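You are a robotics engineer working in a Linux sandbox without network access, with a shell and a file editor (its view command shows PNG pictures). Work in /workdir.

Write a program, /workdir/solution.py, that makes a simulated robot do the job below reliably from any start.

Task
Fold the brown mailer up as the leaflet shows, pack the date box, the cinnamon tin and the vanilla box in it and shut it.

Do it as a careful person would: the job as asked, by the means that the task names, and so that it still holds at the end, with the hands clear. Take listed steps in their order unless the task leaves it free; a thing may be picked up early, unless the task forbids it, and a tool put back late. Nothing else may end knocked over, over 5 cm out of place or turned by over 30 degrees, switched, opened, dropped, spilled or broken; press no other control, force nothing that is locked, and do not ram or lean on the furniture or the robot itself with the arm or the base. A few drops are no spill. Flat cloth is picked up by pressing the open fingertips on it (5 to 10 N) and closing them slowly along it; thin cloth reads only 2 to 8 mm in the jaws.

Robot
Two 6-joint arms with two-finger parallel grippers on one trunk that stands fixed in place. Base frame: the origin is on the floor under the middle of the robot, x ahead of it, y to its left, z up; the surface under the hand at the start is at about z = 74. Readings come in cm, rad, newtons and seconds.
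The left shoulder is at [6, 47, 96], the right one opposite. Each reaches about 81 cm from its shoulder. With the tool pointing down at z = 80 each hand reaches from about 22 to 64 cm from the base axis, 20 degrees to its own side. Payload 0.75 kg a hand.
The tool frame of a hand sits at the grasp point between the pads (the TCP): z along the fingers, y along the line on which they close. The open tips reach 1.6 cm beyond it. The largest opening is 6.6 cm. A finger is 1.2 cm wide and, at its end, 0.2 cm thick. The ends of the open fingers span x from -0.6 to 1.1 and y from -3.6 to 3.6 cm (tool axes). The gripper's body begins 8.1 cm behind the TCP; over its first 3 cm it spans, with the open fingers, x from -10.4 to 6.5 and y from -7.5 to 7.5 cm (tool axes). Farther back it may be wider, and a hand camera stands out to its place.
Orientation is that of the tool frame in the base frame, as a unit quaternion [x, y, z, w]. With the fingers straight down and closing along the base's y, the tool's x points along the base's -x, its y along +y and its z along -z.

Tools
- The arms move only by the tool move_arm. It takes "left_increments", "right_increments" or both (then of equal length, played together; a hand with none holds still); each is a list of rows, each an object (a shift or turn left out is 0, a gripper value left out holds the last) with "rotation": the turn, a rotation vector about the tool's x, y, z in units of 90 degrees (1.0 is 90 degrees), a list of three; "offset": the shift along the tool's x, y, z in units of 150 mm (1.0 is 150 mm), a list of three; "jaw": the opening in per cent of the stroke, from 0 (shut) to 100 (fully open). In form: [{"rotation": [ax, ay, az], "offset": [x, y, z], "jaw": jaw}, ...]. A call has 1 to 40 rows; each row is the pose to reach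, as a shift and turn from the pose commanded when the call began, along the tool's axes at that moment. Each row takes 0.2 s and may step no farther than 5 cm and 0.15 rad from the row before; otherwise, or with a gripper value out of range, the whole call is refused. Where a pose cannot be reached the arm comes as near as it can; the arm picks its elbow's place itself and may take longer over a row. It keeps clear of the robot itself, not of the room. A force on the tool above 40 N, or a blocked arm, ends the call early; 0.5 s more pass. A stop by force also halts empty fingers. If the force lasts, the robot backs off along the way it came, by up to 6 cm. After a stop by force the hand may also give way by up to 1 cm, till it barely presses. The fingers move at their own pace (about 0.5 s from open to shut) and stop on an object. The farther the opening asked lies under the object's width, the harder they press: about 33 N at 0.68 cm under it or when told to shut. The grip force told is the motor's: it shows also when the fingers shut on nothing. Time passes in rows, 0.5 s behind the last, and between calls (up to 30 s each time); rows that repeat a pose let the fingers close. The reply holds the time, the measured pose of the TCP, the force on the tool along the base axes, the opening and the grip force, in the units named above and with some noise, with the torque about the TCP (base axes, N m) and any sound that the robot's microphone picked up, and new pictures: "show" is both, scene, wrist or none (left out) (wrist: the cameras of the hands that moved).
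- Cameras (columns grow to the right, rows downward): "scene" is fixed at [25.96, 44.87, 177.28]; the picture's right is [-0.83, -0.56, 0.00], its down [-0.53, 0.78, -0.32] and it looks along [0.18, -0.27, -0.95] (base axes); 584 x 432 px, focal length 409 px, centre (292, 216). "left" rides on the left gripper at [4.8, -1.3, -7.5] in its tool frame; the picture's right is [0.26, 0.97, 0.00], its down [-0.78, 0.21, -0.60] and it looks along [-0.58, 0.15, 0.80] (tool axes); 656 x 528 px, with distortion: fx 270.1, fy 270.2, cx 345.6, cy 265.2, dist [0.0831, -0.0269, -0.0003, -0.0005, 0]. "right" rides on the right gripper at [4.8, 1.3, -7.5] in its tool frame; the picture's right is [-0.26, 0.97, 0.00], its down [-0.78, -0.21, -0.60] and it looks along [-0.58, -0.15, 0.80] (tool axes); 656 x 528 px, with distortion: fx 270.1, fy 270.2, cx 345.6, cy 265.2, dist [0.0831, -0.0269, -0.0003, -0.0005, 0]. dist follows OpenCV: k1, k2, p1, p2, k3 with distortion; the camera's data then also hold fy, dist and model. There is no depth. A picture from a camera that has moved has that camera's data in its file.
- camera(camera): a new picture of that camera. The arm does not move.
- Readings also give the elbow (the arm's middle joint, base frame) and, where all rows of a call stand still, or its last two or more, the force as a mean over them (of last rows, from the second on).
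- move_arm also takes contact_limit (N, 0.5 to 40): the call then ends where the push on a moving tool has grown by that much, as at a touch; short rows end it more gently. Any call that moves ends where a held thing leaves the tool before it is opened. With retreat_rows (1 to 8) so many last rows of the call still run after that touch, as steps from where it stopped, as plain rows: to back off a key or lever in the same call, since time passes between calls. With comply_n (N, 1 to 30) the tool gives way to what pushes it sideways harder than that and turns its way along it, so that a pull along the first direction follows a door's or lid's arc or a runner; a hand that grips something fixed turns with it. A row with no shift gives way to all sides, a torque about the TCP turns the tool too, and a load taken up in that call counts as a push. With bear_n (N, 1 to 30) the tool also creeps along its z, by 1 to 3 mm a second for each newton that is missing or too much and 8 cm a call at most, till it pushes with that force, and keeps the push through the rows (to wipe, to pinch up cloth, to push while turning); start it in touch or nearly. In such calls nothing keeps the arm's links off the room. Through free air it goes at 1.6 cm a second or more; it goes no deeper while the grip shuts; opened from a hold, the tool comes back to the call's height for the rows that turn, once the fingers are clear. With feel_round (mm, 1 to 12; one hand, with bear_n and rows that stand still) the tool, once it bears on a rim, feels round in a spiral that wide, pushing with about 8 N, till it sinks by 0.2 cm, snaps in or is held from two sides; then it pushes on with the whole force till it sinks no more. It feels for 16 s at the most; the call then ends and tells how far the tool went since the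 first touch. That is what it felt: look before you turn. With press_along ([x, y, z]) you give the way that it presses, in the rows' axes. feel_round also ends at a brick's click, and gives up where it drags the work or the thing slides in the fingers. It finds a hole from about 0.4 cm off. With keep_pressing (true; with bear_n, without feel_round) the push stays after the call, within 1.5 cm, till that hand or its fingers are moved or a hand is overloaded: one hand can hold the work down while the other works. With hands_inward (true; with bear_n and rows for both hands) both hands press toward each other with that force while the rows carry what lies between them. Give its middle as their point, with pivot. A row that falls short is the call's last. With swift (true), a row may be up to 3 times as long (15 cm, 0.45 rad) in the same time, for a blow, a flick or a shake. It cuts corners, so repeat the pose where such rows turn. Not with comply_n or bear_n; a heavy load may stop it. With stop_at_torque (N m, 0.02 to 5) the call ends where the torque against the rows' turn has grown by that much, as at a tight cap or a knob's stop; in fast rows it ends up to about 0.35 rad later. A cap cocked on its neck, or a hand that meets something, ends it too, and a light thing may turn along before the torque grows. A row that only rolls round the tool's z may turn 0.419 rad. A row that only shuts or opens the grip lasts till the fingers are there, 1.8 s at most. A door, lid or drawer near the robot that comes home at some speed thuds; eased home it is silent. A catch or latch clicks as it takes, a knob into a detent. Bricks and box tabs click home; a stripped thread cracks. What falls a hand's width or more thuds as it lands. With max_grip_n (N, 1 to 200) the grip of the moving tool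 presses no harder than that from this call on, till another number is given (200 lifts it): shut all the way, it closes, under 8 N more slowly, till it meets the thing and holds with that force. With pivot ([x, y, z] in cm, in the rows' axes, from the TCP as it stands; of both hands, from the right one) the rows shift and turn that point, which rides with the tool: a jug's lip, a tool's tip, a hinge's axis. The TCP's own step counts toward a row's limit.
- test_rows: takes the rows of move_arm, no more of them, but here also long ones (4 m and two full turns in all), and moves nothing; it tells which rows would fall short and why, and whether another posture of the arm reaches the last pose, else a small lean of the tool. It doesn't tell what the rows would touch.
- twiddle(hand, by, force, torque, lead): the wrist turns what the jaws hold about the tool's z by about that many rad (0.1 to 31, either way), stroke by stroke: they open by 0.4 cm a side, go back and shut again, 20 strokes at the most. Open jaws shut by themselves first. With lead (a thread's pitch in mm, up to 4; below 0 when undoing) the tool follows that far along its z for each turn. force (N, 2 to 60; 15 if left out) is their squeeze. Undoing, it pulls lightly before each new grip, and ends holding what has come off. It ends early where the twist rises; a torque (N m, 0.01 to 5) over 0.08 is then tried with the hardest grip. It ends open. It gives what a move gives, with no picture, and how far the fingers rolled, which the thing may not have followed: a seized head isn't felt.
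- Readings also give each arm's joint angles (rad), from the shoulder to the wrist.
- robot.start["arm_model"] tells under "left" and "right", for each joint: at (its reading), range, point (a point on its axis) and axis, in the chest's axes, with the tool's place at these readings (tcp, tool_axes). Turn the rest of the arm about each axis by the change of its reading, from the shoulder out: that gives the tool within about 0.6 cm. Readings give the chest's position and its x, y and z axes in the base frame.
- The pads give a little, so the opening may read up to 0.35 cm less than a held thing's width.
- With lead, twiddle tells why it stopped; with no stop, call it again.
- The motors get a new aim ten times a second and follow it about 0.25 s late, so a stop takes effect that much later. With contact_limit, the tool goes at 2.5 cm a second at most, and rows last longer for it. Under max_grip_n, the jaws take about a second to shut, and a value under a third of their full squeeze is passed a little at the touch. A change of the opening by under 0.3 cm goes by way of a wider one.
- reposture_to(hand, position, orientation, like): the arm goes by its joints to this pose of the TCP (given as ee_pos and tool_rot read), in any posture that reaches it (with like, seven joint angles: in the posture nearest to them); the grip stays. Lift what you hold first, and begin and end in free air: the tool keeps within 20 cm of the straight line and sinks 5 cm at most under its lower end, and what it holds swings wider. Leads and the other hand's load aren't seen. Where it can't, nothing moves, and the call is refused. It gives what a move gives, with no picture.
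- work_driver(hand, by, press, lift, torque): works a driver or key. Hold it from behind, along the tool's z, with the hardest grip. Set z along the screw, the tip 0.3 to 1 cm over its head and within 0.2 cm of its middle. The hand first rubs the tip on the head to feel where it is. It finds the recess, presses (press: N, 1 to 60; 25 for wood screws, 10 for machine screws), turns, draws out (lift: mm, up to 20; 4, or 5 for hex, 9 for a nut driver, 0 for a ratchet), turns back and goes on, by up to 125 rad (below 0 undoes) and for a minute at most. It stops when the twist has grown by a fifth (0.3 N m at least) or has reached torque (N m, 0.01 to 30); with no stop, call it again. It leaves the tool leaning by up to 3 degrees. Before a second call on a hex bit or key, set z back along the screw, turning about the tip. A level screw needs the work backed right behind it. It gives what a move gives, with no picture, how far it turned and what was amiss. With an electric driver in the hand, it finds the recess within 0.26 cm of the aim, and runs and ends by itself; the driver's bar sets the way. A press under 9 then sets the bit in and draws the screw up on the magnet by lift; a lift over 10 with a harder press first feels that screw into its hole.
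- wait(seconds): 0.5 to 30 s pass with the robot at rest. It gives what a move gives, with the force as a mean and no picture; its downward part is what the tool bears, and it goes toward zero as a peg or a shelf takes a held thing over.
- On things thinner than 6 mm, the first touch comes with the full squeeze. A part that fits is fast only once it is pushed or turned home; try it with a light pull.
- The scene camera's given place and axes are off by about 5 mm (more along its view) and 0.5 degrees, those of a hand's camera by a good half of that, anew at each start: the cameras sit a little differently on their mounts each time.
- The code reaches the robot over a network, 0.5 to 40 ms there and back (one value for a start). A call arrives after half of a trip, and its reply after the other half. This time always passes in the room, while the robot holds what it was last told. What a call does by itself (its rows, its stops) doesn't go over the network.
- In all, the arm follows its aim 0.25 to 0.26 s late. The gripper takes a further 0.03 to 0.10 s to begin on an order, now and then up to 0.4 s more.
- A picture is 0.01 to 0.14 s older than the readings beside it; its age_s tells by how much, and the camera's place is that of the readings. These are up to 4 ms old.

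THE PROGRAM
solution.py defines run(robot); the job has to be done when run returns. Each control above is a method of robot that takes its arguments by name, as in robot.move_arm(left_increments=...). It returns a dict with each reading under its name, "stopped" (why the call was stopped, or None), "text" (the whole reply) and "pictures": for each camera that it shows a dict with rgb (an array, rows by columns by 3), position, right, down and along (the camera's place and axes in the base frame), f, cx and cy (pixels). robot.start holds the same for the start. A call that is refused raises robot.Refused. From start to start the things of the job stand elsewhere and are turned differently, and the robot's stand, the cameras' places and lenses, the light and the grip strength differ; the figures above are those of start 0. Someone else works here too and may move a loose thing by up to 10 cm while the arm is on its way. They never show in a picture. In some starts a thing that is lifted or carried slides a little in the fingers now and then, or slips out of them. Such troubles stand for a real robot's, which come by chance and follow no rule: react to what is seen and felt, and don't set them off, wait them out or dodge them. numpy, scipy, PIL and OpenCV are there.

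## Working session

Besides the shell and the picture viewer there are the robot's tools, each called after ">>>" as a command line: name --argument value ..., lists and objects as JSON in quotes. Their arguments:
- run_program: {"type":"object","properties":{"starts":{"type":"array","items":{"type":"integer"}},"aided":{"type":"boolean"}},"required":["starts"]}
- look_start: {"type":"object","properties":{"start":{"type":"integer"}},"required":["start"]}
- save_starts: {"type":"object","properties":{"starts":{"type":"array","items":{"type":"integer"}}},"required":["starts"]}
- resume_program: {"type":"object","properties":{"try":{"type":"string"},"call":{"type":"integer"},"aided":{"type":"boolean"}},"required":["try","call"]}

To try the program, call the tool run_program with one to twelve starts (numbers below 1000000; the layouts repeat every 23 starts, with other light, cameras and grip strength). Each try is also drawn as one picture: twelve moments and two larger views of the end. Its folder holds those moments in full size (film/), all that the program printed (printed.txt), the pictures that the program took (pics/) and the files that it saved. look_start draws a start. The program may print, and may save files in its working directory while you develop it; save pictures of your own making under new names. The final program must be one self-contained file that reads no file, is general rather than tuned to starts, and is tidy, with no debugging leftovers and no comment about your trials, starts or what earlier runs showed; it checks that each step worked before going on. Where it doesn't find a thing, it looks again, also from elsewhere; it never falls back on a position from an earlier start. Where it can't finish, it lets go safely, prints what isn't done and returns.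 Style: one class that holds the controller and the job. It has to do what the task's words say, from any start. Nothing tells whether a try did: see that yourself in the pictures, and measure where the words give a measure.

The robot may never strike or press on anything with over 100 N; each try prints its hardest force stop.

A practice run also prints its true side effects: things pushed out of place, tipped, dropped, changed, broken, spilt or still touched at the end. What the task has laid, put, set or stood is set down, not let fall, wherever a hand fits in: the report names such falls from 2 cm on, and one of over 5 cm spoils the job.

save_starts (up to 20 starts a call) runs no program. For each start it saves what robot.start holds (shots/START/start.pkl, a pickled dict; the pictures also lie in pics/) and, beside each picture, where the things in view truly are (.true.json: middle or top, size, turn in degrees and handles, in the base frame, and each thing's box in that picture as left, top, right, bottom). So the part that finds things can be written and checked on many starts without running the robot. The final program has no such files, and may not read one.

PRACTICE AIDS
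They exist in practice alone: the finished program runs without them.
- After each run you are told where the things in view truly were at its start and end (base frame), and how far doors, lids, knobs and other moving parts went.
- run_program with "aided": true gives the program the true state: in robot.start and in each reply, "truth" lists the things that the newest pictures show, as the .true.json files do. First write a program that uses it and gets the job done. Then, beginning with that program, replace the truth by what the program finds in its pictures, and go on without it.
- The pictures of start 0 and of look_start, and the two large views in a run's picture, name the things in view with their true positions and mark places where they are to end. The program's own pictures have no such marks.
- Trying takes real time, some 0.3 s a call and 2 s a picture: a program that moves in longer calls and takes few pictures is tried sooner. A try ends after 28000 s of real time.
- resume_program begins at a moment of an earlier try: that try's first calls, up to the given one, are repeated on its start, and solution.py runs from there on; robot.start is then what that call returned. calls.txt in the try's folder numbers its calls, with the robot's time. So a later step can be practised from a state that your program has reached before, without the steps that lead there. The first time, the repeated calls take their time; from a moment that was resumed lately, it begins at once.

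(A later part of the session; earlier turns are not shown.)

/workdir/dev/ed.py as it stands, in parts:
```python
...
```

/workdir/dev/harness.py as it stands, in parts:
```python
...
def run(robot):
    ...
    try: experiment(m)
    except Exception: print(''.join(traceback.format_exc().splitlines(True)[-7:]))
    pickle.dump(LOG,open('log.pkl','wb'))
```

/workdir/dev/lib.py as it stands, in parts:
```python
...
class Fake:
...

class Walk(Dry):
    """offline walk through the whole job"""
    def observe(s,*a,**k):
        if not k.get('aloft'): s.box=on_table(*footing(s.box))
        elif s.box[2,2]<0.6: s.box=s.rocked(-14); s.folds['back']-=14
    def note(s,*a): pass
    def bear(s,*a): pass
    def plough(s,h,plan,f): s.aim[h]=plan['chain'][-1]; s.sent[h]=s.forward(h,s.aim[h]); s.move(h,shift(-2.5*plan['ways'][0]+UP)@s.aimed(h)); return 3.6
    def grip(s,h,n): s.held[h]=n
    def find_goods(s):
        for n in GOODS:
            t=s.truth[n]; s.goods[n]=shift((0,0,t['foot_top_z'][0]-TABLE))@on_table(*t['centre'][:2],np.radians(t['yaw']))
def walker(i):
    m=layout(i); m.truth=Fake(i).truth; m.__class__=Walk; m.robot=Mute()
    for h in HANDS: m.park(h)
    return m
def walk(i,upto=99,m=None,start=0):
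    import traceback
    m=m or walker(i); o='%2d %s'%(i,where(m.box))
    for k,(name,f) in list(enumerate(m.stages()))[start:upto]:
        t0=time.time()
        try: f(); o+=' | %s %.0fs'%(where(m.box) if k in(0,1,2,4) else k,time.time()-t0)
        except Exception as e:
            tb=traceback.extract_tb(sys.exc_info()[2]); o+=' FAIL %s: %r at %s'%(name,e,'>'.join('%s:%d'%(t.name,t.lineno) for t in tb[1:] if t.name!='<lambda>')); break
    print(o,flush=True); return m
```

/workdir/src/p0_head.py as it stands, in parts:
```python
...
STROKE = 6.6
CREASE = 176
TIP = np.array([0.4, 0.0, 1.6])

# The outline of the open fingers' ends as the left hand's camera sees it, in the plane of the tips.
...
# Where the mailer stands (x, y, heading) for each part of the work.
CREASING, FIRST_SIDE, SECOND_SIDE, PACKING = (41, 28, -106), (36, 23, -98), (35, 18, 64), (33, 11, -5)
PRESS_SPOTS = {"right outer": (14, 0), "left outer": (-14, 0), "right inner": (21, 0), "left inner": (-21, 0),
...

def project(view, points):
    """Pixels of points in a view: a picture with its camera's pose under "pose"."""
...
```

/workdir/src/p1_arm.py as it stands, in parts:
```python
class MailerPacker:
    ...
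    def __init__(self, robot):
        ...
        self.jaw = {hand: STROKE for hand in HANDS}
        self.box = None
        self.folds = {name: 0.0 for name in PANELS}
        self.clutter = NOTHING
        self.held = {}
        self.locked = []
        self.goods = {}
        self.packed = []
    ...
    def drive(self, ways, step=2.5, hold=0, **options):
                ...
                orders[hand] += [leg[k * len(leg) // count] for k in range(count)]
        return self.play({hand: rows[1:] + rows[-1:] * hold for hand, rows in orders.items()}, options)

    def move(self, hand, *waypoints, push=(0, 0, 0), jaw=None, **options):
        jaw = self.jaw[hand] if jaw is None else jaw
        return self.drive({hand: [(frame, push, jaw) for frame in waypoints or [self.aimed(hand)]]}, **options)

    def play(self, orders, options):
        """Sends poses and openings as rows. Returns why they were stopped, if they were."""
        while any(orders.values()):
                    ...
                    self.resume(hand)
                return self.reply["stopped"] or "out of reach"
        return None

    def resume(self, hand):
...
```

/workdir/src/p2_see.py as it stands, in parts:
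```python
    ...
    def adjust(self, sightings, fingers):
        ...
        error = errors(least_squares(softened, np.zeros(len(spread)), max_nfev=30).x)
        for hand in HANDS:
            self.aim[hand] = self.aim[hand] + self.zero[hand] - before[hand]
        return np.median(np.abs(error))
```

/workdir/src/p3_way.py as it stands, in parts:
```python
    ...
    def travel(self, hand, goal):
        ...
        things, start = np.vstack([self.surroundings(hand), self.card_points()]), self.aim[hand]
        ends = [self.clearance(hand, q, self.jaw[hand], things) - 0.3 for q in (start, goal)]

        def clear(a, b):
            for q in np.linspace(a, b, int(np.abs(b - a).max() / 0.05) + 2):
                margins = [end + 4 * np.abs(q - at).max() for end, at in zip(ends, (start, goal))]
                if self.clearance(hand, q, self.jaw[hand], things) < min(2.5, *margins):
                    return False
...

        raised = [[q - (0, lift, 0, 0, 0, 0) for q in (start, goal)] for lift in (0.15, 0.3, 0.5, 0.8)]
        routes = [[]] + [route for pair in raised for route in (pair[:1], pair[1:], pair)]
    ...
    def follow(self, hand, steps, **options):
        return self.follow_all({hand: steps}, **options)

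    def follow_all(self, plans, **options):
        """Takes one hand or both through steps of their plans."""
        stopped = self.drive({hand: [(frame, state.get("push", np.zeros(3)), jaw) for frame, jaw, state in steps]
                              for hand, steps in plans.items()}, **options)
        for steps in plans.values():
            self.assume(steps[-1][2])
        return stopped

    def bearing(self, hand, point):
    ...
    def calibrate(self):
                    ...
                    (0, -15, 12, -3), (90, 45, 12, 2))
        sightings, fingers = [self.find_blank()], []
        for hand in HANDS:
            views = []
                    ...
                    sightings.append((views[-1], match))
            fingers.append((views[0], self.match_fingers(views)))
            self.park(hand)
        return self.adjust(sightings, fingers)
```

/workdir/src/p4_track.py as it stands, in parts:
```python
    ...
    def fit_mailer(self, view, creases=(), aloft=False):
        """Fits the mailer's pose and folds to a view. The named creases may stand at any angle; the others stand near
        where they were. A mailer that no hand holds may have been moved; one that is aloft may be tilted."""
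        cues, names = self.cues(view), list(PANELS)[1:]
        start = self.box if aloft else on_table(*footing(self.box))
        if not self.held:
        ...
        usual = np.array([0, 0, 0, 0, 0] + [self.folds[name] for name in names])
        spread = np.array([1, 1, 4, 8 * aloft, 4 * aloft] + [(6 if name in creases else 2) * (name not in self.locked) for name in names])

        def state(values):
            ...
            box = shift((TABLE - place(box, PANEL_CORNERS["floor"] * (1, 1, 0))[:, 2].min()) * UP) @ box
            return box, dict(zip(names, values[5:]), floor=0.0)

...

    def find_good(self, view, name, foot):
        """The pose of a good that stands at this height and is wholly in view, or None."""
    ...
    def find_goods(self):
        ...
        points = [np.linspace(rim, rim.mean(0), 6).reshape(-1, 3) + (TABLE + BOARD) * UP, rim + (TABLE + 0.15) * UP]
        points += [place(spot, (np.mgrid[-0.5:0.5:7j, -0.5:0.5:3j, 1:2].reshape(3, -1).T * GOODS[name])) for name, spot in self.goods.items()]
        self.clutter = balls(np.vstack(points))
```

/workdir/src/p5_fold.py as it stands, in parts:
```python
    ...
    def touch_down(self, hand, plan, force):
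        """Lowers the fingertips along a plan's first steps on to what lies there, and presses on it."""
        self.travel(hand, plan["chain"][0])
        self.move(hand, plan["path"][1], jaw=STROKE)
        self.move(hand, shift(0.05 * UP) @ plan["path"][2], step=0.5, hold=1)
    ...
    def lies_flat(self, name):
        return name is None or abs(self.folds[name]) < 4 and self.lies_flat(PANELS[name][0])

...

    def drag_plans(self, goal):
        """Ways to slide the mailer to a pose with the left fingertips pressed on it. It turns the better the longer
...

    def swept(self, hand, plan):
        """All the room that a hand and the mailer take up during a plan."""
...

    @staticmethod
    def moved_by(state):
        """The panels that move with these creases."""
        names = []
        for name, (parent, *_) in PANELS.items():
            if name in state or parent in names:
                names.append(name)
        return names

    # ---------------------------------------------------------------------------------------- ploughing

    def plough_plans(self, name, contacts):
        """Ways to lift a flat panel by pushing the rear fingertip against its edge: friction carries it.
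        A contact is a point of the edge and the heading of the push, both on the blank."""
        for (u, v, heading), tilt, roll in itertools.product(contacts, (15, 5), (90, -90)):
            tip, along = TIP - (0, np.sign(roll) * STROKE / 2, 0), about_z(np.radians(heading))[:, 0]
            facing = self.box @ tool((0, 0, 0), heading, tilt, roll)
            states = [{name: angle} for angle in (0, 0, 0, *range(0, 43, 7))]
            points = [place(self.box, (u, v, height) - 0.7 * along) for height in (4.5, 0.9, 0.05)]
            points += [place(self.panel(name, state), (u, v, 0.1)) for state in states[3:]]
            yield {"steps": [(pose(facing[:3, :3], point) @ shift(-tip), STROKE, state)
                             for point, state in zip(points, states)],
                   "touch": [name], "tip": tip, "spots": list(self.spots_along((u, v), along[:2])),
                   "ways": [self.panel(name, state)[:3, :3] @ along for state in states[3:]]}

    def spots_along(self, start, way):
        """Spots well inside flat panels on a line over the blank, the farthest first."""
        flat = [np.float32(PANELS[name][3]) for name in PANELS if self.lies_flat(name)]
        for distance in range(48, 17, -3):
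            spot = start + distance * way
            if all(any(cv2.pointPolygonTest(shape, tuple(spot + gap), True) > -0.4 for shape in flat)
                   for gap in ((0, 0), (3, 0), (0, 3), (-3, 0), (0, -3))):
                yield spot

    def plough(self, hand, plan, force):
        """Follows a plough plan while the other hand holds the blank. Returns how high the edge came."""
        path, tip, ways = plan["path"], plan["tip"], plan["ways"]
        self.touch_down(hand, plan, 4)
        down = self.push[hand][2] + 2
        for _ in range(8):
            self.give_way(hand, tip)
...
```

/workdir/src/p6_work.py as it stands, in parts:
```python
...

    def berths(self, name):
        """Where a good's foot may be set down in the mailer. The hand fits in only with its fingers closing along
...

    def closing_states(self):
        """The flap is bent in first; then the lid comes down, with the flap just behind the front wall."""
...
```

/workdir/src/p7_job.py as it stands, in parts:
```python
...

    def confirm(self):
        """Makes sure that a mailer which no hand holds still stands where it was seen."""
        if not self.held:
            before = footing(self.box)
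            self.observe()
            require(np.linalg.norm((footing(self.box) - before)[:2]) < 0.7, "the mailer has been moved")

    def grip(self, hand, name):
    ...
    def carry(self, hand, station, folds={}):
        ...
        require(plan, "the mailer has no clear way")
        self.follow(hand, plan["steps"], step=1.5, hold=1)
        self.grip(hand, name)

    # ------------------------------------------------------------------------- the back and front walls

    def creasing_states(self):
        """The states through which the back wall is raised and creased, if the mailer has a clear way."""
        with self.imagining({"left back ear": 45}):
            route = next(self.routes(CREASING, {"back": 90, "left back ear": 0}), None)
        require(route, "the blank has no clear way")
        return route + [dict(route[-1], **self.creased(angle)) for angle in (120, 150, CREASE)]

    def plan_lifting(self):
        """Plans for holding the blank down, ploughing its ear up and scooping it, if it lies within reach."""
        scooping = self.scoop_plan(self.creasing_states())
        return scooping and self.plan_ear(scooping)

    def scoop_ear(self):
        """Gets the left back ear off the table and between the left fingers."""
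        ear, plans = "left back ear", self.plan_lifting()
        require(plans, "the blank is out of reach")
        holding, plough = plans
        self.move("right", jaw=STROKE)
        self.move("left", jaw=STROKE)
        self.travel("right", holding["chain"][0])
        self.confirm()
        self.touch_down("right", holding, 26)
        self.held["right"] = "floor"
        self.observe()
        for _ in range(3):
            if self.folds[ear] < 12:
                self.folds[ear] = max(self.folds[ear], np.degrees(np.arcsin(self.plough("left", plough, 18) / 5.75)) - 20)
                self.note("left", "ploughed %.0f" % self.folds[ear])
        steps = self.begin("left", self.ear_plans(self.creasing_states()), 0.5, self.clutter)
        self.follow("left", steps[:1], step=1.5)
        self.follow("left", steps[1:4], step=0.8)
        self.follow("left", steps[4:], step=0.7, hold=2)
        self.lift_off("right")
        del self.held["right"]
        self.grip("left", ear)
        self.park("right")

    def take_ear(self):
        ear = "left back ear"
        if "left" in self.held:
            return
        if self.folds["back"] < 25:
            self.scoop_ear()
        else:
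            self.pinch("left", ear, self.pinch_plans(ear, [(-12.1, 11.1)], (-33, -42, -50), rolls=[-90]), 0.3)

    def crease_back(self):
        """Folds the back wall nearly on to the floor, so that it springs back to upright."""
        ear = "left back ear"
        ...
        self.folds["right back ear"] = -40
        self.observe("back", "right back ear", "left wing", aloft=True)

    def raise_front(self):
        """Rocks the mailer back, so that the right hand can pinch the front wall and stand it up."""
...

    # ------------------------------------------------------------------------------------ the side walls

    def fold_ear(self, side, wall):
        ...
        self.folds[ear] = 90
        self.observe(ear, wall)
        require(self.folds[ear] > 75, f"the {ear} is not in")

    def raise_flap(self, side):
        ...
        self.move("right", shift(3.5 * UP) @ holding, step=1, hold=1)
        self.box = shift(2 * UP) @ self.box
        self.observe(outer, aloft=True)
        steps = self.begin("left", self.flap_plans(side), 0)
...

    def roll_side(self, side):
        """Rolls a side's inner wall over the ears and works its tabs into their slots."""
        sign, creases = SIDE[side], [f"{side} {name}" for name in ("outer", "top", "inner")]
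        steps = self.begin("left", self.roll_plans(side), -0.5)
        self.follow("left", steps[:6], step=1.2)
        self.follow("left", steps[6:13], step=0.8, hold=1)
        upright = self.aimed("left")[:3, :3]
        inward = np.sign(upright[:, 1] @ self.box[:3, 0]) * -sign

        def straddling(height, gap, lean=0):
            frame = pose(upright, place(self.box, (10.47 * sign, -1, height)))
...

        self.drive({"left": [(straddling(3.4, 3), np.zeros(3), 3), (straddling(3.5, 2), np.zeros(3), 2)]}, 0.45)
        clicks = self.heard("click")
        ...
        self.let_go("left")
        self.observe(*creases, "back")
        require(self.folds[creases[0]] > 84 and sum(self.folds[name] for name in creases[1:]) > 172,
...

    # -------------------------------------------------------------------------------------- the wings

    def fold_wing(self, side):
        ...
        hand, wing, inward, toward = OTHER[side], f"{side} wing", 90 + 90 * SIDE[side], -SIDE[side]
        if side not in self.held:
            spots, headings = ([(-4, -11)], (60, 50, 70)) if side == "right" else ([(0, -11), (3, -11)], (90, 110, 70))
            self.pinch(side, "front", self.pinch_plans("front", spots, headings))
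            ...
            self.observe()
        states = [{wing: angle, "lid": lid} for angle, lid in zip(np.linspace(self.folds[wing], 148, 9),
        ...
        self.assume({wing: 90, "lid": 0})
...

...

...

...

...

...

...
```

>>> run_program --starts '[21]' --aided true

```text
start 21: the program ran to its end; ended at 117 s after 83 calls; force stops 0; side effects: none; picture: runs/058_start21/film.png
truly, at the start (base frame, cm): brown mailer middle [49.8, 30.7, 74.1], turned 6.0 degrees; date box middle [42.3, -9.3, 76.4], turned 150.0 degrees; brown mailer inside top [49.8, 31.1, 74.3], turned 6.0 degrees; cinnamon tin middle [38.5, -16.9, 76.4], turned 154.0 degrees; vanilla box middle [35.0, -23.8, 76.4], turned 157.0 degrees; brown mailer left front ear middle [38.1, 19.8, 74.1], turned to -0.0 degrees (shut 90.0, open 0.0); brown mailer left outer wall middle [35.9, 29.3, 74.1], turned to 0.0 degrees (shut 90.0, open 0.0); brown mailer front wall middle [50.8, 21.0, 74.1], turned to 0.0 degrees (shut 90.0, open 0.0); goods board middle [38.7, -16.4, 74.8], turned 153.0 degrees; brown mailer left wall top middle [31.9, 28.9, 74.1], turned to 0.0 degrees (shut 90.0, open 0.0); brown mailer left inner wall middle [28.0, 28.6, 74.1], turned to 0.0 degrees (shut 90.0, open 0.0); brown mailer left back ear middle [36.2, 39.1, 74.1], turned to 0.0 degrees (shut 90.0, open 0.0); brown mailer back wall middle [48.9, 40.5, 74.1], turned to -0.0 degrees (shut 90.0, open 0.0); brown mailer right front ear middle [63.5, 22.4, 74.1], turned to -0.0 degrees (shut 90.0, open 0.0); brown mailer right outer wall middle [63.8, 32.1, 74.1], turned to 0.0 degrees (shut 90.0, open 0.0); brown mailer left lid wing middle [36.0, 48.9, 74.1], turned to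 0.0 degrees (shut 90.0, open 0.0)
truly, at the end (base frame, cm): brown mailer middle [45.4, 20.7, 74.2], turned -56.0 degrees; date box middle [42.3, -9.3, 76.4], turned 150.0 degrees; brown mailer inside top [45.7, 21.0, 74.3], turned -56.0 degrees; cinnamon tin middle [38.5, -16.9, 76.4], turned 154.0 degrees; vanilla box middle [35.0, -23.8, 76.4], turned 157.0 degrees; brown mailer left inner wall middle [33.0, 38.8, 74.2], turned to 0.1 degrees (shut 90.0, open 0.0); brown mailer left wall top middle [35.2, 35.6, 74.2], turned to -0.1 degrees (shut 90.0, open 0.0); brown mailer left back ear middle [46.1, 36.7, 74.2], turned to 0.2 degrees (shut 90.0, open 0.0); brown mailer left outer wall middle [37.5, 32.3, 74.2], turned to 0.0 degrees (shut 90.0, open 0.0); brown mailer left lid wing middle [54.7, 41.6, 74.2], turned to 0.2 degrees (shut 90.0, open 0.0); red napkin middle [65.3, 71.3, 77.5]; brown mailer left front ear middle [30.2, 25.8, 74.2], turned to 0.0 degrees (shut 90.0, open 0.0)
truly, parts that move: brown mailer left front ear turns from 90 (shut) to 0 (open) degrees: -0 at the start, -0 to -0 on the way, 0 at the end; brown mailer left outer wall turns from 90 (shut) to 0 (open) degrees: 0 at the start, 0 to 0 on the way, 0 at the end; brown mailer front wall turns from 90 (shut) to 0 (open) degrees: 0 at the start, 0 to 0 on the way, 0 at the end; brown mailer left wall top turns from 90 (shut) to 0 (open) degrees: 0 at the start, -0.1 to 0 on the way, -0.1 at the end; brown mailer left inner wall turns from 90 (shut) to 0 (open) degrees: 0 at the start, 0 to 0.2 on the way, 0.1 at the end; brown mailer left back ear turns from 90 (shut) to 0 (open) degrees: 0 at the start, 0 to 0.2 on the way, 0.2 at the end; brown mailer back wall turns from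 90 (shut) to 0 (open) degrees: -0 at the start, -0 to -0 on the way, -0 at the end; brown mailer right front ear turns from 90 (shut) to 0 (open) degrees: -0 at the start, -0 to -0 on the way, 0 at the end
(49.5 30.8 6) -> (44, 20, -35) got (45.5 21.0 -31) spot [21.4 -0.1  0.6] z [ 0.6 -0.2 -0.8]
(45.5 21.0 -31) -> (40, 28, -50) got (41.9 26.5 -45) spot [-20.6  -0.3   0.4] z [ 0.1 -0.1 -1. ]
(41.9 26.5 -45) -> (44, 20, -60) got (45.1 20.8 -56) spot [ 0.2 20.3  0.6] z [ 0.3  0.5 -0.8]
```

```bash
cd /workdir; cat $(ls -d runs/* | tail -1)/log.txt
```

```text
calibrated 0.37102279924787807
   [44] experiment (49.5 30.8 6) moved [0. 0. 0.] [0. 0. 0.] 
== ck s0 call 45 t=50
   [58] experiment (45.5 21.0 -31) moved [0.7 1.7 0. ] [0. 0. 4.] 
   [71] experiment (41.9 26.5 -45) moved [2.4 0.4 0. ] [0. 0. 5.] Louter=7  ERR [ 0.   0.  -0.1] [0. 0. 0.] Louter 0 not 7
   [83] experiment (45.1 20.8 -56) moved [-0.1  1.3  0. ] [0. 0. 4.]   ERR [ 0.   0.  -0.1] [0. 0. 0.] Louter 0 not 5
```

```bash
cd /workdir && cp -r src src_ctx10a && cd dev && python3 - <<'E'
from ed import *
# ---- vision
sub(4,'''        """Fits the mailer's pose and folds to a view. The named creases may stand at any angle; the others stand near
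        where they were. A mailer that no hand holds may have been moved; one that is aloft may be tilted."""
        cues, names = self.cues(view), list(PANELS)[1:]
''','''        """The mailer's state as a view has it. The named creases may stand at any angle, and back wall and lid may
        have given a little. A mailer that no hand holds may have been moved; one that is aloft may be tilted."""
        cues = self.cues(view)
        names = [name for name in PANELS if name in creases or name in ("back", "lid") and not self.lies_flat(name)]
''')
sub(4,'''[(6 if name in creases else 2) * (name not in self.locked) for name in names])''','''[6 if name in creases else 2 for name in names])''')
sub(4,'return box, dict(zip(names, values[5:]), floor=0.0)','return box, {**self.folds, **dict(zip(names, values[5:]))}')
rep(4,'    def find_good(','    def find_goods','''    @staticmethod
    def good_colour(view, name):
        """An image that is positive where a view has a good's colour: orange, red or purple."""
        red, green, blue = np.moveaxis(view["log"], -1, 0)
        redness, yellowness, lit = red - green, green - blue, view["log"].max(2) - np.percentile(red, 95)
        return np.minimum.reduce({
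            "date box": [redness - 0.28 - np.maximum(np.abs(redness - yellowness) - 0.15, 0), lit + 0.9],
            "cinnamon tin": [redness - 0.1 - 1.5 * np.abs(yellowness - 0.03), lit + 1.6],
            "vanilla box": [redness + 0.05, -yellowness - 0.1, lit + 2.0]}[name])

    def find_good(self, view, name, foot):
        """The pose of a good that stands at this height and is wholly in view, or None."""
        colour, (length, width, height) = self.good_colour(view, name), GOODS[name]
        for least in (0, 0.05, 0.1, 0.16):
            for outline in sorted(self.patches(view, colour - least, foot + height / 2), key=cv2.contourArea)[:-9:-1]:
                middle, sides, angle = cv2.minAreaRect(outline)
                if (-0.8 < max(sides) - length < 2 and -0.6 < min(sides) - width < 2
                        and cv2.contourArea(cv2.convexHull(outline)) > 0.85 * np.prod(sides)):
                    return shift((foot - TABLE) * UP) @ on_table(*middle, np.radians(angle + 90 * (sides[1] > sides[0])))
        return None

    def fit_good(self, name, frame, spread):
        """Refines a good's pose, by about these shifts and turns, in a picture from the right hand.
        Returns it, or None if the good isn't there."""
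        view = self.look("right")
        mask = np.uint8(self.good_colour(view, name) > 0.12)
        outlines = cv2.findContours(cv2.morphologyEx(mask, cv2.MORPH_OPEN, np.ones((3, 3))), cv2.RETR_EXTERNAL, cv2.CHAIN_APPROX_SIMPLE)[0]
        cue = np.where(view["rgb"].max(2) < 45, 0, -1).astype(np.float32)
        for outline in outlines:
            if cv2.contourArea(outline) > 150:
                cv2.fillConvexPoly(cue, cv2.convexHull(outline), 1)

        def covered(trial):
            outline = cv2.convexHull(np.int32(project(view, place(trial, good_points(name))) / 2))
            return cue[::2, ::2][cv2.fillConvexPoly(np.zeros_like(mask[::2, ::2]), outline, 1) > 0]

        ways = np.diag(spread)[np.array(spread) > 0]
        ways = [*ways, *(a + sign * b for a, b in itertools.combinations(ways, 2) for sign in (1, -1))]
        for step, way in itertools.product((1, 0.5, 0.5, 0.25, 0.12), ways):
            frame = max((frame @ nudge(k * step * way) for k in (0, 1, -1)), key=lambda trial: covered(trial).sum())
        seen = covered(frame)
        return frame if (seen > 0).sum() > max(3 * (seen < 0).sum(), 200) else None

''')
sub(4,'place(spot, (np.mgrid[-0.5:0.5:7j, -0.5:0.5:3j, 1:2].reshape(3, -1).T * GOODS[name]))','place(spot, good_points(name))')
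sub(0,'''def project(view, points):''','''def good_points(name):
    """Points on a good's foot and top."""
    return np.mgrid[-0.5:0.5:7j, -0.5:0.5:3j, 0:2].reshape(3, -1).T * GOODS[name]


def project(view, points):''')
sub(0,'''CREASING, FIRST_SIDE, SECOND_SIDE, PACKING = (41, 28, -106), (36, 23, -98), (35, 18, 64), (33, 11, -5)''',
'''LIFTING, CREASING, FIRST_SIDE = (35, 25, -68), (41, 28, -106), (36, 23, -98)
SECOND_SIDE, PACKING = (35, 18, 64), (33, 11, -5)''')
sub(0,'CREASE = 176\n','CREASE = 176\nATTEMPTS = 5\n')
sub(1,'''        self.locked = []
''','''        self.station = None
        self.locked = []
        self.load = None
''')
# ---- motion: a stop by force is a failure; what the hand carries counts
sub(1,'''        """Sends poses and openings as rows. Returns why they were stopped, if they were."""''','''        """Sends poses and openings as rows."""''')
sub(1,'''                return self.reply["stopped"] or "out of reach"
        return None
''','''                require(not self.reply["stopped"], self.reply["stopped"])
                return
''')
sub(1,'        return self.play(','        self.play(')
sub(1,'        return self.drive(','        self.drive(')
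sub(3,'''        return self.follow_all({hand: steps}, **options)''','''        self.follow_all({hand: steps}, **options)''')
sub(3,'        stopped = self.drive({hand: [(frame, state.get("push", np.zeros(3)), jaw) for frame, jaw, state in steps]\n                              for','        self.drive({hand: [(frame, state.get("push", np.zeros(3)), jaw) for frame, jaw, state in steps]\n                    for')
sub(3,'        return stopped\n','')
sub(3,'''            for q in np.linspace(a, b, int(np.abs(b - a).max() / 0.05) + 2):
                margins = [end + 4 * np.abs(q - at).max() for end, at in zip(ends, (start, goal))]
                if self.clearance(hand, q, self.jaw[hand], things) < min(2.5, *margins):''','''            for q in np.linspace(a, b, int(np.abs(b - a).max() / 0.05) + 2):
                margins = [end + 4 * np.abs(q - at).max() for end, at in zip(ends, (start, goal))]
                if room(q) < min(2.5, *margins):''')
sub(3,'''        ends = [self.clearance(hand, q, self.jaw[hand], things) - 0.3 for q in (start, goal)]

''','''
        def room(q):
            gap = self.clearance(hand, q, self.jaw[hand], things)
            if hand == "right" and self.load:
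                points = place(self.forward(hand, q) @ self.load["in hand"], good_points(self.load["name"]))
                gap = min(gap, (cdist(points, things[:, :3]) - things[:, 3]).min() - 0.5, points[:, 2].min() - TABLE)
            return gap

''')
sub(3,'''        raised = [[q''','''        ends = [room(q) - 0.3 for q in (start, goal)]
        raised = [[q''')
sub(3,'''        return self.adjust(sightings, fingers)''','''        before = self.box
        sightings.append(self.find_blank())
        require(np.abs(place(self.box, PANEL_POINTS["lid"]) - place(before, PANEL_POINTS["lid"])).max() < 0.5, "the blank has been moved")
        require(self.adjust(sightings, fingers) < 1.2, "the cameras do not agree")
        self.find_goods()''')
sub(3,'''        sightings, fingers = [self.find_blank()], []
''','''        for hand in HANDS:
            self.move(hand, jaw=STROKE)
            self.park(hand)
        sightings, fingers = [self.find_blank()], []
''')
sub(3,'''            fingers.append((views[0], self.match_fingers(views)))''','''            require(len(views) > 2, f"the {hand} hand cannot get over the blank")
            fingers.append((views[0], self.match_fingers(views)))''')
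sub(5,'abs(self.folds[name]) < 4 and','abs(self.folds[name]) < 12 and')
rep(5,'    def drag_plans(','    def swept(','''    def drag_plans(self, states):
        """Ways to slide the mailer through states with the left fingertips pressed on it. It turns the better the
        longer their way is."""
        spots = [spot for name, spot in PRESS_SPOTS.items() if self.lies_flat(name)]
        spots.sort(key=lambda spot: -np.linalg.norm((states[-1]["box"] - self.box) @ (*spot, 0, 1)))
        for spot in spots:
            for plan in self.press_plans("left", [spot], (36, 27, 45, 18, 9)):
                grip = np.linalg.inv(self.box) @ plan["steps"][-1][0]
                yield dict(plan, steps=plan["steps"] + [(state["box"] @ grip, STROKE, state) for state in states])

''')
rep(6,'    def berths(','    def closing_states','''    def wall_plans(self, side):
        """Ways to take a side's double wall between the fingers, from above."""
        for roll, tilt in itertools.product((180, 0) if side == "right" else (180,), (0, 8, -8, 16)):
            grip = self.box @ tool((9.98 * SIDE[side], -1, 3.6), 90, tilt, roll)
            yield {"steps": [(grip @ shift((0, 0, -back)), jaw, {}) for back, jaw in ((8.5, 4), (4.5, 4), (0, 4), (0, 0))],
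                   "touch": [f"{side} {name}" for name in SIDE_PANELS if name != "wing"]}

    def berths(self, name):
        """Where a good's foot may be set down in the mailer. The hand fits in only with its fingers closing along
        the mailer, so the wide goods lie across; the long one lies along on top, and is leaned to get it there."""
        length, width, _ = GOODS[name]
        height = CARD + sum(GOODS[other][2] for other in self.packed)
        if length < 11:
            spots = [shift((0, 0.3 + part * (11.2 - length), height)) @ turn(UP, 90) for part in (0, -0.2, -0.45, 0.2)]
        else:
            spots = [shift((u, v, height)) @ turn((1, 0, 0), 20, (0, -width / 2, 0)) for u in (0, 0.5, -0.5) for v in (0, -0.5, 0.5)]
        return [self.box @ spot @ turn(UP, flip) for spot in spots for flip in (0, 180)]

    def setting_plans(self, name, in_hand):
        """Ways to set a good down in the mailer, given its pose in the tool's frame."""
        for berth in self.berths(name):
            setting = berth @ np.linalg.inv(in_hand)
            over = shift((TABLE + 10 - berth[2, 3]) * UP) @ setting
            way = shift(-7 * self.box[:3, 1]) @ over, over, shift(UP) @ setting, setting
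            yield {"steps": [(frame, GOODS[name][1] + 0.6, {}) for frame in way]}

    def taking_plans(self, name):
        """Ways to take a good from where it lies, in a grip with which it can be set down in the mailer."""
        length, width, _ = GOODS[name]
        for tilt, ahead in ((25, 0.9), (25, 0), (30, 0.9), (20, 0)) if length < 11 else ((0, 0), (12, 0), (24, 0)):
            grip = tool((ahead, 0, 0.55), 0, tilt, 180)
            if next(self.vetted("right", self.setting_plans(name, np.linalg.inv(grip)), margin=0.1), None):
                for flip in (0, 180):
                    taking = self.goods[name] @ turn(UP, flip) @ grip
                    yield {"steps": [(shift(rise * UP) @ taking, min(width + 2.4, STROKE), {}) for rise in (8.5, 2.5, 0)],
                           "in hand": np.linalg.inv(grip)}

''')
# ---- job
rep(7,'    def confirm(','    def grip(','''    def confirm(self):
        """Makes sure that a mailer which no hand holds still stands where it was seen."""
        if not self.held:
            seen = self.fit_mailer(self.look("scene"))["box"]
            require(np.linalg.norm((seen - self.box)[:3] @ np.c_[[10, 0, 0, 1], [-10, 0, 0, 1]], axis=0).max() < 1, "the mailer has been moved")

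''')
sub(7,'''        self.follow(hand, plan["steps"], step=1.5, hold=1)
        self.grip(hand, name)
''','''        self.follow(hand, plan["steps"], step=1.5, hold=1)
        self.grip(hand, name)
        self.station = station

    def fetch(self, station, plan_work):
        """Drags the mailer toward a station until there is a plan for some work on it, and returns that plan."""
        for _ in range(4):
            work = plan_work()
            if work:
                return work
            routes = itertools.islice(self.routes(station, {}), 3)
            plan = next(self.vetted("left", (plan for states in routes for plan in self.drag_plans(states))), None)
            require(plan, "the mailer cannot be dragged")
            self.touch_down("left", plan, 10)
            down = self.push["left"]
            self.follow("left", [(frame, jaw, dict(state, push=down)) for frame, jaw, state in plan["steps"][3:]], step=0.8, hold=2)
            self.lift_off("left")
            self.park("left")
            self.observe()
        raise RuntimeError("the mailer is out of reach")

    def hold_front(self, hand):
        """Pinches the front wall and holds it upright, with the mailer pressed on the table."""
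        spots, headings = ([(-4, -11), (0, -11)], (60, 50, 70)) if hand == "right" else ([(0, -11), (3, -11)], (90, 110, 70))
        if hand not in self.held:
            self.pinch(hand, "front", self.pinch_plans("front", spots, headings))
            self.follow(hand, self.holding_steps(hand, "front", [{"front": 90.5, "push": -13 * UP}]), step=0.5, hold=1)
            self.observe()

    def bring_to(self, station):
        """Has the left hand take a mailer with a finished side to a station, unless it stands there."""
        if self.station != station:
            if "right" in self.locked:
                self.hold_front("left")
            else:
                self.pinch("left", "left outer", self.wall_plans("left"), -0.5)
            if "right" in self.held:
                self.let_go("right")
            self.carry("left", station)
            self.let_go("left")
            self.observe("front", "back", *(f"right {wall} ear" for wall in ("front", "back") if "right" not in self.locked))
''')
sub(5,'''        self.travel(hand, plan["chain"][0])
        self.move(hand, plan["path"][1], jaw=STROKE)''','''        self.move(hand, jaw=STROKE)
        self.travel(hand, plan["chain"][0])
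        self.confirm()
        self.move(hand, plan["path"][1])''')
rep(7,'    def plan_lifting(','        self.held["right"] = "floor"','''    def plan_lifting(self):
        """Plans for holding the blank down and for ploughing its ear up, if all that follows is within reach."""
        scooping = self.scoop_plan(self.creasing_states())
        return scooping and self.plan_ear(scooping)

    def scoop_ear(self):
        """Gets the left back ear off the table and between the left fingers."""
        ear = "left back ear"
        holding, plough = self.fetch(LIFTING, self.plan_lifting)
        self.touch_down("right", holding, 26)
''')
rep(7,'    def take_ear(','    def crease_back','''    def take_ear(self):
        ear = "left back ear"
        if "left" in self.held:
            return
        if self.folds["back"] < 25:
            self.scoop_ear()
        else:
            plans = lambda: self.pinch_plans(ear, [(-12.1, 11.1)], (-33, -42, -50), rolls=[-90])
            self.pinch("left", ear, [self.fetch(LIFTING, lambda: next(self.vetted("left", plans(), margin=0.3), None))], 0.3)

''')
sub(7,'''        self.observe("back", "right back ear", "left wing", aloft=True)
''','''        self.observe("back", "right back ear", "left wing", aloft=True)
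        require(self.folds["back"] > 75, "the back wall is not up")
''')
rep(7,'    def raise_front(','    # ------------------------------------------------------------------------------------ the side walls','''    def front_plans(self):
        """Ways to pinch the front wall by its right end, and to stand it up on a mailer that lies flat."""
        flat = on_table(*place(self.box, (0, 6.15, 0))[:2], footing(self.box)[2]) @ shift((0, -6.15, 0))
        states = [{"front": np.interp(part, (0, 1), (self.folds["front"], 91)), "box": box} for part, box in
                  zip(np.linspace(0, 1, 7)[1:], between(self.box, flat, 99, max(np.arccos(min(self.box[2, 2], 1)), 0.01) / 5.99) + [flat] * 5)]
        return self.pinch_plans("front", [(8.2, -10.9)], (135, 125, 145), states, STROKE)

    def raise_front(self):
        """Has the right hand stand the front wall up. While that lies flat, the left hand rocks the mailer back."""
        ear = "left back ear"
        if self.folds["front"] < 30:
            self.take_ear()
            self.carry("left", FIRST_SIDE, {ear: 0})
            states = [{"box": self.rocked(angle), ear: np.interp(angle, (20, 90), (0, 45))} for angle in range(11, 67, 11)]
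            self.follow("left", self.holding_steps("left", ear, states), step=1.5, hold=1)
            self.assume({"box": self.rocked(-16), "back": self.folds["back"] - 16})
            self.observe("back", ear, "left wing", "right back ear", aloft=True)
        else:
            self.fetch(FIRST_SIDE, lambda: next(self.vetted("right", self.front_plans(), self.clutter, 0.4), None))
        steps = self.pinch("right", "front", self.front_plans(), 0.4, self.clutter)
        if "left" in self.held:
            self.let_go("left")
            self.folds[ear] = 8
        self.follow("right", steps, step=1.5, hold=1)
        if self.station != FIRST_SIDE:
            self.carry("right", FIRST_SIDE)
        self.move("right", push=-12 * UP, hold=1)
        self.observe("back", ear, "left wing", "right back ear")

''')
sub(7,'self.observe(ear, wall)\n','self.observe(ear)\n')
sub(7,'''        self.box = shift(2 * UP) @ self.box
        self.observe(outer, aloft=True)''','''        self.assume({"box": self.rocked(12), "front": self.folds["front"] - 12})
        self.observe(aloft=True)''')
rep(7,'    def roll_side(','        upright = self.aimed','''    def roll_side(self, side):
        """Rolls a side's inner wall over the ears and works its tabs into their slots."""
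        sign, creases = SIDE[side], [f"{side} {name}" for name in ("outer", "top", "inner")]
        if self.folds[creases[1]] + self.folds[creases[2]] < 155:
            steps = self.begin("left", self.roll_plans(side), -0.5)
            self.follow("left", steps[:6], step=1.2)
            self.follow("left", steps[6:13], step=0.8, hold=1)
        else:
            self.follow("left", self.begin("left", self.wall_plans(side), -0.5)[:1])
''')
rep(7,'''        self.observe(*creases, "back")''','    # -------------------------------------------------------------------------------------- the wings','''        self.observe(*creases)
        require(self.folds[creases[0]] > 80 and self.folds[creases[1]] + self.folds[creases[2]] > 165, f"the {side} wall is not locked")
        self.assume({**dict(zip(creases, (90, 80, 100))), f"{side} front ear": 90, f"{side} back ear": 90})
        self.locked.append(side)

    def lock_side(self, side):
        """Makes a side wall, while the right hand holds the front wall upright."""
        if side == "right":
            self.bring_to(SECOND_SIDE)
            self.hold_front("right")
        elif "right" not in self.held:
            self.raise_front()
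        for wall in ("back", "front"):
            if self.folds[f"{side} {wall} ear"] < 75:
                self.fold_ear(side, wall)
        if self.folds[f"{side} outer"] < 25:
            self.raise_flap(side)
        self.roll_side(side)

''')
rep(7,'''        if side not in self.held:
            spots''','        states = [{wing: angle','''        self.bring_to(SECOND_SIDE)
        self.hold_front(side)
        self.observe(wing)
''')
rep(7,'''        if side == "left":
            self.carry("left", PACKING)''','    # ------------------------------------------------------------------------------------------ the lid','''        self.observe(wing, "lid")
        require(self.folds[wing] > 78, f"the {wing} is not folded in")
        if side == "right":
            self.let_go(side)
            self.observe()

    # ------------------------------------------------------------------------------------------ packing

    def take(self, name):
        """Takes a good from where it lies, and lifts it."""
        self.find_goods()
        require(name in self.goods, f"the {name} is not to be seen")
        spot, others = self.goods[name], self.arm_points("left", self.aim["left"], STROKE)
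        plan = next(self.vetted("right", self.taking_plans(name), np.vstack(others), 0.1), None)
        require(plan, f"the {name} is out of reach")
        self.move("right", jaw=plan["steps"][0][1])
        self.travel("right", plan["chain"][0])
        seen = self.fit_good(name, spot, (0.6, 0.6, 0, 0, 0, 0.08))
        require(seen is not None, f"the {name} has been moved")
        error = seen @ np.linalg.inv(spot)
        self.note("right", f"take {name} seen {(np.linalg.inv(spot) @ seen)[:2, 3]}")
        require(np.abs(place(error, place(spot, good_points(name))) - place(spot, good_points(name))).max() < 1.5, f"the {name} has been moved")
        high, low, taking = (error @ frame for frame in plan["path"])
        self.move("right", low)
        self.move("right", taking, step=0.8, hold=1)
        self.move("right", jaw=0, hold=4)
        self.load = {"name": name, "in hand": plan["in hand"], "from": plan["chain"][0], "back": taking}
        self.note("right", "gripped")
        require(abs(self.reply["right_width"] - GOODS[name][1] + 0.1) < 0.4, f"the {name} is not in the hand")
        self.move("right", low, high, step=1.8, hold=1)

    def put_back(self):
        """Sets the good that the right hand holds down where it was taken."""
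        if self.reply["right_width"] > 1:
            if self.here("right")[2, 3] > self.load["back"][2, 3] + 1 or np.linalg.norm((self.here("right") - self.load["back"])[:2, 3]) > 2:
                self.move("right", shift(max(TABLE + 13 - self.here("right")[2, 3], 0) * UP) @ self.aimed("right"), step=1.5)
                self.travel("right", self.load["from"])
            self.move("right", shift(0.2 * UP) @ self.load["back"], step=1.2, hold=1)
            self.move("right", jaw=STROKE, hold=2)
        self.load = None

    def pack(self, name):
        """Takes a good and sets it down in the mailer."""
        self.bring_to(PACKING)
        self.take(name)
        steps = self.begin_setting(name)
        self.move("right", steps[1][0], step=1.8, hold=1)
        seen = self.fit_good(name, self.here("right") @ self.load["in hand"], (0.6, 0.1, 0.2, 0, 0.08, 0.02))
        require(seen is not None and self.reply["right_width"] > 1, f"the {name} has left the hand")
        slid = (np.linalg.inv(self.here("right") @ self.load["in hand"]) @ seen)[0, 3]
        self.note("right", f"slid {slid:.2f}")
        if abs(slid) > 0.3:
            self.load["in hand"] = self.load["in hand"] @ shift((slid, 0, 0))
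            steps = self.begin_setting(name, self.aim["right"])
        self.move("right", steps[1][0], steps[2][0], step=1.2, hold=1)
        self.move("right", steps[3][0], step=0.4, hold=1)
        self.note("right", "down")
        spot = self.here("right") @ self.load["in hand"]
        require(spot[2, 3] < (steps[3][0] @ self.load["in hand"])[2, 3] + 1.2, f"the {name} does not go in")
        self.move("right", jaw=steps[3][1], hold=2)
        self.load = None
        self.follow("right", steps[2::-1], step=1.5)
        self.check_packed(name, spot)

    def begin_setting(self, name, start=None):
        plans = self.setting_plans(name, self.load["in hand"])
        if start is None:
            plan = next(self.vetted("right", plans, margin=0.1), None)
            require(plan, f"the {name} cannot be set down")
            self.travel("right", plan["chain"][0])
        else:
            plan = next(self.vetted("right", (dict(plan, steps=plan["steps"], **{"from": self.track("right", start, [plan["steps"][0][0]])[-1]}) for plan in plans), margin=-0.2), None)
            require(plan, f"the {name} has slid too far")
        return plan["steps"]

    def check_packed(self, name, spot):
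        self.approach("right", self.viewpoints("right", self.box[:3, 3] - 3 * self.box[:3, 1], 0, 0, 24))
        level = shift((CARD + sum(GOODS[other][2] for other in self.packed)) * UP) @ on_table(*footing(spot))
        seen = self.fit_good(name, level, (1, 1, 0, 0, 0, 0.15))
        self.park("right")
        self.observe()
        require(seen is not None, f"the {name} is not in the mailer")
        self.note("right", f"packed at {footing(np.linalg.inv(self.box) @ seen)}")
        self.packed.append(name)

''')
sub(7,'''        if self.folds["flap"] < 35:
''','''        self.bring_to(PACKING)
        if self.folds["flap"] < 35:
''')
sub(7,'''        self.observe("lid")
        require(self.folds["lid"] > 85''','''        self.observe("lid", "flap")
        require(self.folds["lid"] > 85''')
rep(7,'    def stages(',None,'''    # ------------------------------------------------------------------------------------------ the job

    def stages(self):
        """The parts of the job in their order, each with what it is to bring about."""
        return [("the blank found", self.calibrate), ("the back wall up", self.crease_back),
                *((f"the {side} wall locked", functools.partial(self.lock_side, side)) for side in HANDS),
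                *((f"the {side} wing folded", functools.partial(self.fold_wing, side)) for side in HANDS[::-1]),
                *((f"the {name} packed", functools.partial(self.pack, name)) for name in GOODS),
                ("the lid shut", self.shut_lid)]

    def release(self, keeping=()):
        """Sets down what is carried and takes the hands aside, except those that keep their pinch."""
        for hand in HANDS:
            if hand in keeping:
                continue
            self.resume(hand)
            if hand == "right" and self.load:
                self.put_back()
            with contextlib.suppress(RuntimeError):
                if 0.08 < self.reply[f"{hand}_width"] < 3:
                    self.move(hand, jaw=3, hold=1)
                self.withdraw(hand)
            if self.held.pop(hand, None):
                self.station = None
            self.park(hand)

    def recover(self, thorough):
        """Gets ready for another attempt, and looks how things stand."""
        holds = not thorough and self.held.get("right") == "front" and self.reply["right_width"] > 0.08 and self.box[2, 2] > 0.99
        self.release(["right"] * holds)
        if not holds:
            self.station = None
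        if self.box is not None and self.tints:
            self.observe(*(name for name in list(PANELS)[1:] if name.split()[0] not in self.locked or "wing" in name))
            self.find_goods()

    def job(self, done=0):
        stages = self.stages()
        for number, (goal, stage) in list(enumerate(stages))[done:]:
            for attempt in range(ATTEMPTS):
                try:
                    if attempt:
                        self.recover(attempt % 2 == 0)
                    stage()
                    break
                except (RuntimeError, self.robot.Refused) as trouble:
                    self.report(goal, trouble)
            else:
                with contextlib.suppress(RuntimeError, self.robot.Refused):
                    self.release()
                print("Not done:", ", ".join(goal for goal, _ in stages[number:]))
                return
            self.reached(number)
        print("The mailer is folded, packed and shut.")
''')
sub(1,'''        self.box = None
''','''        self.tints = None
        self.box = None
''')
E
cat >> harness.py <<'E'
def _report(s,goal,trouble):
    tb=traceback.extract_tb(trouble.__traceback__); w='>'.join(t.name for t in tb[1:] if t.name not in ('require','<lambda>','play','drive','move','follow','follow_all'))
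    o='!! [%d] t=%.0f %s: %s (%s)'%(s.robot.n,s.reply['clock'],goal,str(trouble)[:90],w); log(o); print(o); s.ck('f%d'%s.robot.n); s._fails=getattr(s,'_fails',0)+1
    if s._fails>=MAXFAIL: raise SystemError('enough')
def _reached(s,k):
    s.done=k+1
    if k==0: s.observe()
    s.ck('s%d'%s.done)
    if s.done>=UPTO: raise SystemError('up to here')
Dev.report=_report; Dev.reached=_reached; MAXFAIL=5; UPTO=99
E
sed -i "s/    except Exception: print(''.join/    except SystemError as e: print(e)\n    except Exception: print(''.join/" harness.py
cat > job.py <<'E'
def experiment(m): m.job(getattr(m,'done',0))
E
python3 - <<'E'
from ed import *
rep('lib.py','class Walk(Dry):',None,'''class Walk(Dry):
    """offline walk through the whole job"""
    def observe(s,*a,**k):
        if not k.get('aloft'): s.box=on_table(*footing(s.box))
    def confirm(s): pass
    def note(s,*a): pass
    def bear(s,*a): pass
    def plough(s,h,plan,f): s.aim[h]=plan['chain'][-1]; s.sent[h]=s.forward(h,s.aim[h]); s.move(h,shift(-2.5*plan['ways'][0]+UP)@s.aimed(h)); return 3.6
    def grip(s,h,n): s.held[h]=n
    def fit_good(s,n,f,sp): s.reply=dict(s.reply,right_width=GOODS[n][1]); return f
    def find_goods(s):
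        for n in GOODS:
            t=s.truth[n]; s.goods[n]=shift((0,0,t['foot_top_z'][0]-TABLE))@on_table(*t['centre'][:2],np.radians(t['yaw']))
def walker(i):
    m=layout(i); m.truth=Fake(i).truth; m.__class__=Walk; m.robot=Mute()
    for h in HANDS: m.park(h)
    return m
def walk(i,upto=99,m=None,start=1):
    import traceback
    m=m or walker(i); o='%2d %s'%(i,where(m.box))
    for k,(name,f) in list(enumerate(m.stages()))[start:upto]:
        t0=time.time()
        try: f(); o+=' | %s %.0fs'%(where(m.box) if k in(1,2,3,6) else k,time.time()-t0)
        except Exception as e:
            tb=traceback.extract_tb(sys.exc_info()[2]); o+=' FAIL %s: %r at %s'%(name,e,'>'.join('%s:%d'%(t.name,t.lineno) for t in tb[1:] if t.name!='<lambda>')); break
    print(o,flush=True); return m
def resumed(ck):
    m=load(ck); m.__class__=Walk; m.robot=Mute(); m.truth=pickle.load(open(sorted(glob.glob(os.path.dirname(ck)+'/v*.pkl'))[-1],'rb'))['truth']; return m
''')
E
time OMP_NUM_THREADS=1 python3 w.py "range(23)"
```

```text
 1 (35 20 -80) | (41 28 -106) 1s | (36 23 -98) 2s | (35 18 64) 2s | 4 1s | 5 1s | (33 11 -5) 2s | 7 1s | 8 1s | 9 2s
 0 (35 30 -91) | (41 30 -106) 1s | (36 28 -98) 2s | (35 18 64) 2s | 4 1s | 5 1s | (33 11 -5) 2s | 7 1s | 8 1s | 9 2s
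 2 (40 23 -66) | (41 28 -106) 1s | (36 23 -98) 2s | (35 18 64) 2s | 4 1s | 5 1s | (33 11 -5) 2s | 7 1s | 8 1s | 9 2s
 3 (28 23 -86) | (41 28 -106) 1s | (36 23 -98) 2s | (35 18 64) 3s | 4 1s | 5 1s | (33 11 -5) 2s | 7 2s | 8 1s | 9 2s
 4 (31 14 -74) | (41 28 -106) 1s | (36 23 -98) 2s | (35 18 64) 2s | 4 1s | 5 1s | (33 11 -5) 2s | 7 1s | 8 1s | 9 2s
 5 (36 29 -66) | (41 28 -106) 2s | (36 24 -98) 2s | (35 18 64) 2s | 4 1s | 5 1s | (33 11 -5) 1s | 7 1s | 8 1s | 9 2s
 6 (40 24 -69) | (41 28 -106) 1s | (36 23 -98) 2s | (35 18 64) 3s | 4 0s | 5 1s | (33 11 -5) 1s | 7 1s | 8 1s | 9 2s
 7 (27 32 -93) | (41 28 -106) 2s | (36 29 -98) 2s | (35 18 64) 2s | 4 1s | 5 1s | (33 11 -5) 2s | 7 1s | 8 1s | 9 2s
 8 (32 18 -90) | (41 28 -106) 1s | (36 23 -98) 2s | (35 18 64) 2s | 4 1s | 5 1s | (33 11 -5) 2s | 7 1s | 8 0s | 9 2s
 9 (38 32 -92) | (41 28 -106) 1s | (36 27 -98) 2s | (35 18 64) 2s | 4 0s | 5 1s | (33 11 -5) 2s | 7 1s | 8 1s | 9 2s
11 (32 25 -60) | (41 28 -106) 2s | (36 24 -98) 2s | (35 18 64) 2s | 4 1s | 5 1s | (33 11 -5) 1s | 7 1s | 8 1s | 9 2s
10 (44 27 -57) | (41 28 -106) 5s | (36 23 -98) 2s | (35 18 64) 2s | 4 0s | 5 1s | (33 11 -5) 1s | 7 1s | 8 1s | 9 2s
12 (34 25 -87) | (41 28 -106) 1s | (36 23 -98) 2s | (35 18 64) 2s | 4 1s | 5 1s | (33 11 -5) 1s | 7 1s | 8 1s | 9 1s
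13 (38 11 -59) | (41 28 -106) 1s | (36 23 -98) 2s | (35 18 64) 2s | 4 0s | 5 1s | (33 11 -5) 1s | 7 1s | 8 1s | 9 2s
14 (34 20 -79) | (41 28 -106) 1s | (36 23 -98) 2s | (35 18 64) 2s | 4 0s | 5 1s | (33 11 -5) 1s | 7 1s | 8 1s | 9 1s
15 (44 28 -32) | (41 28 -106) 7s | (36 23 -98) 2s | (35 18 64) 2s | 4 1s | 5 1s | (33 11 -5) 2s | 7 1s | 8 1s | 9 2s
16 (34 32 -114) | (41 28 -106) 2s | (36 27 -98) 2s | (35 18 64) 2s | 4 0s | 5 1s | (33 11 -5) 2s | 7 1s | 8 1s | 9 1s
17 (38 22 -66) | (41 28 -106) 1s | (36 23 -98) 2s | (35 18 64) 2s | 4 1s | 5 1s | (33 11 -5) 2s | 7 2s | 8 1s | 9 1s
18 (34 29 -57) | (41 28 -106) 2s | (36 23 -98) 2s | (35 18 64) 2s | 4 1s | 5 1s | (33 11 -5) 2s | 7 1s | 8 1s | 9 2s
19 (38 29 -90) | (41 28 -106) 1s | (36 26 -98) 2s | (35 18 64) 3s | 4 1s | 5 1s | (33 11 -5) 2s | 7 1s | 8 1s | 9 1s
20 (41 30 -54) | (41 28 -106) 5s | (36 23 -98) 2s | (35 18 64) 2s | 4 0s | 5 1s | (33 11 -5) 1s | 7 1s | 8 1s | 9 2s
21 (50 31 6) | (41 28 -106) 2s | (36 27 -98) 2s | (35 18 64) 2s | 4 0s | 5 1s | (33 11 -5) 1s | 7 1s | 8 1s | 9 2s
22 (33 22 -86) | (41 28 -106) 1s | (36 23 -98) 2s | (35 18 64) 2s | 4 1s | 5 1s | (33 11 -5) 1s | 7 1s | 8 1s | 9 1s
real	2m27.327s
user	4m38.274s
sys	0m0.791s
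```

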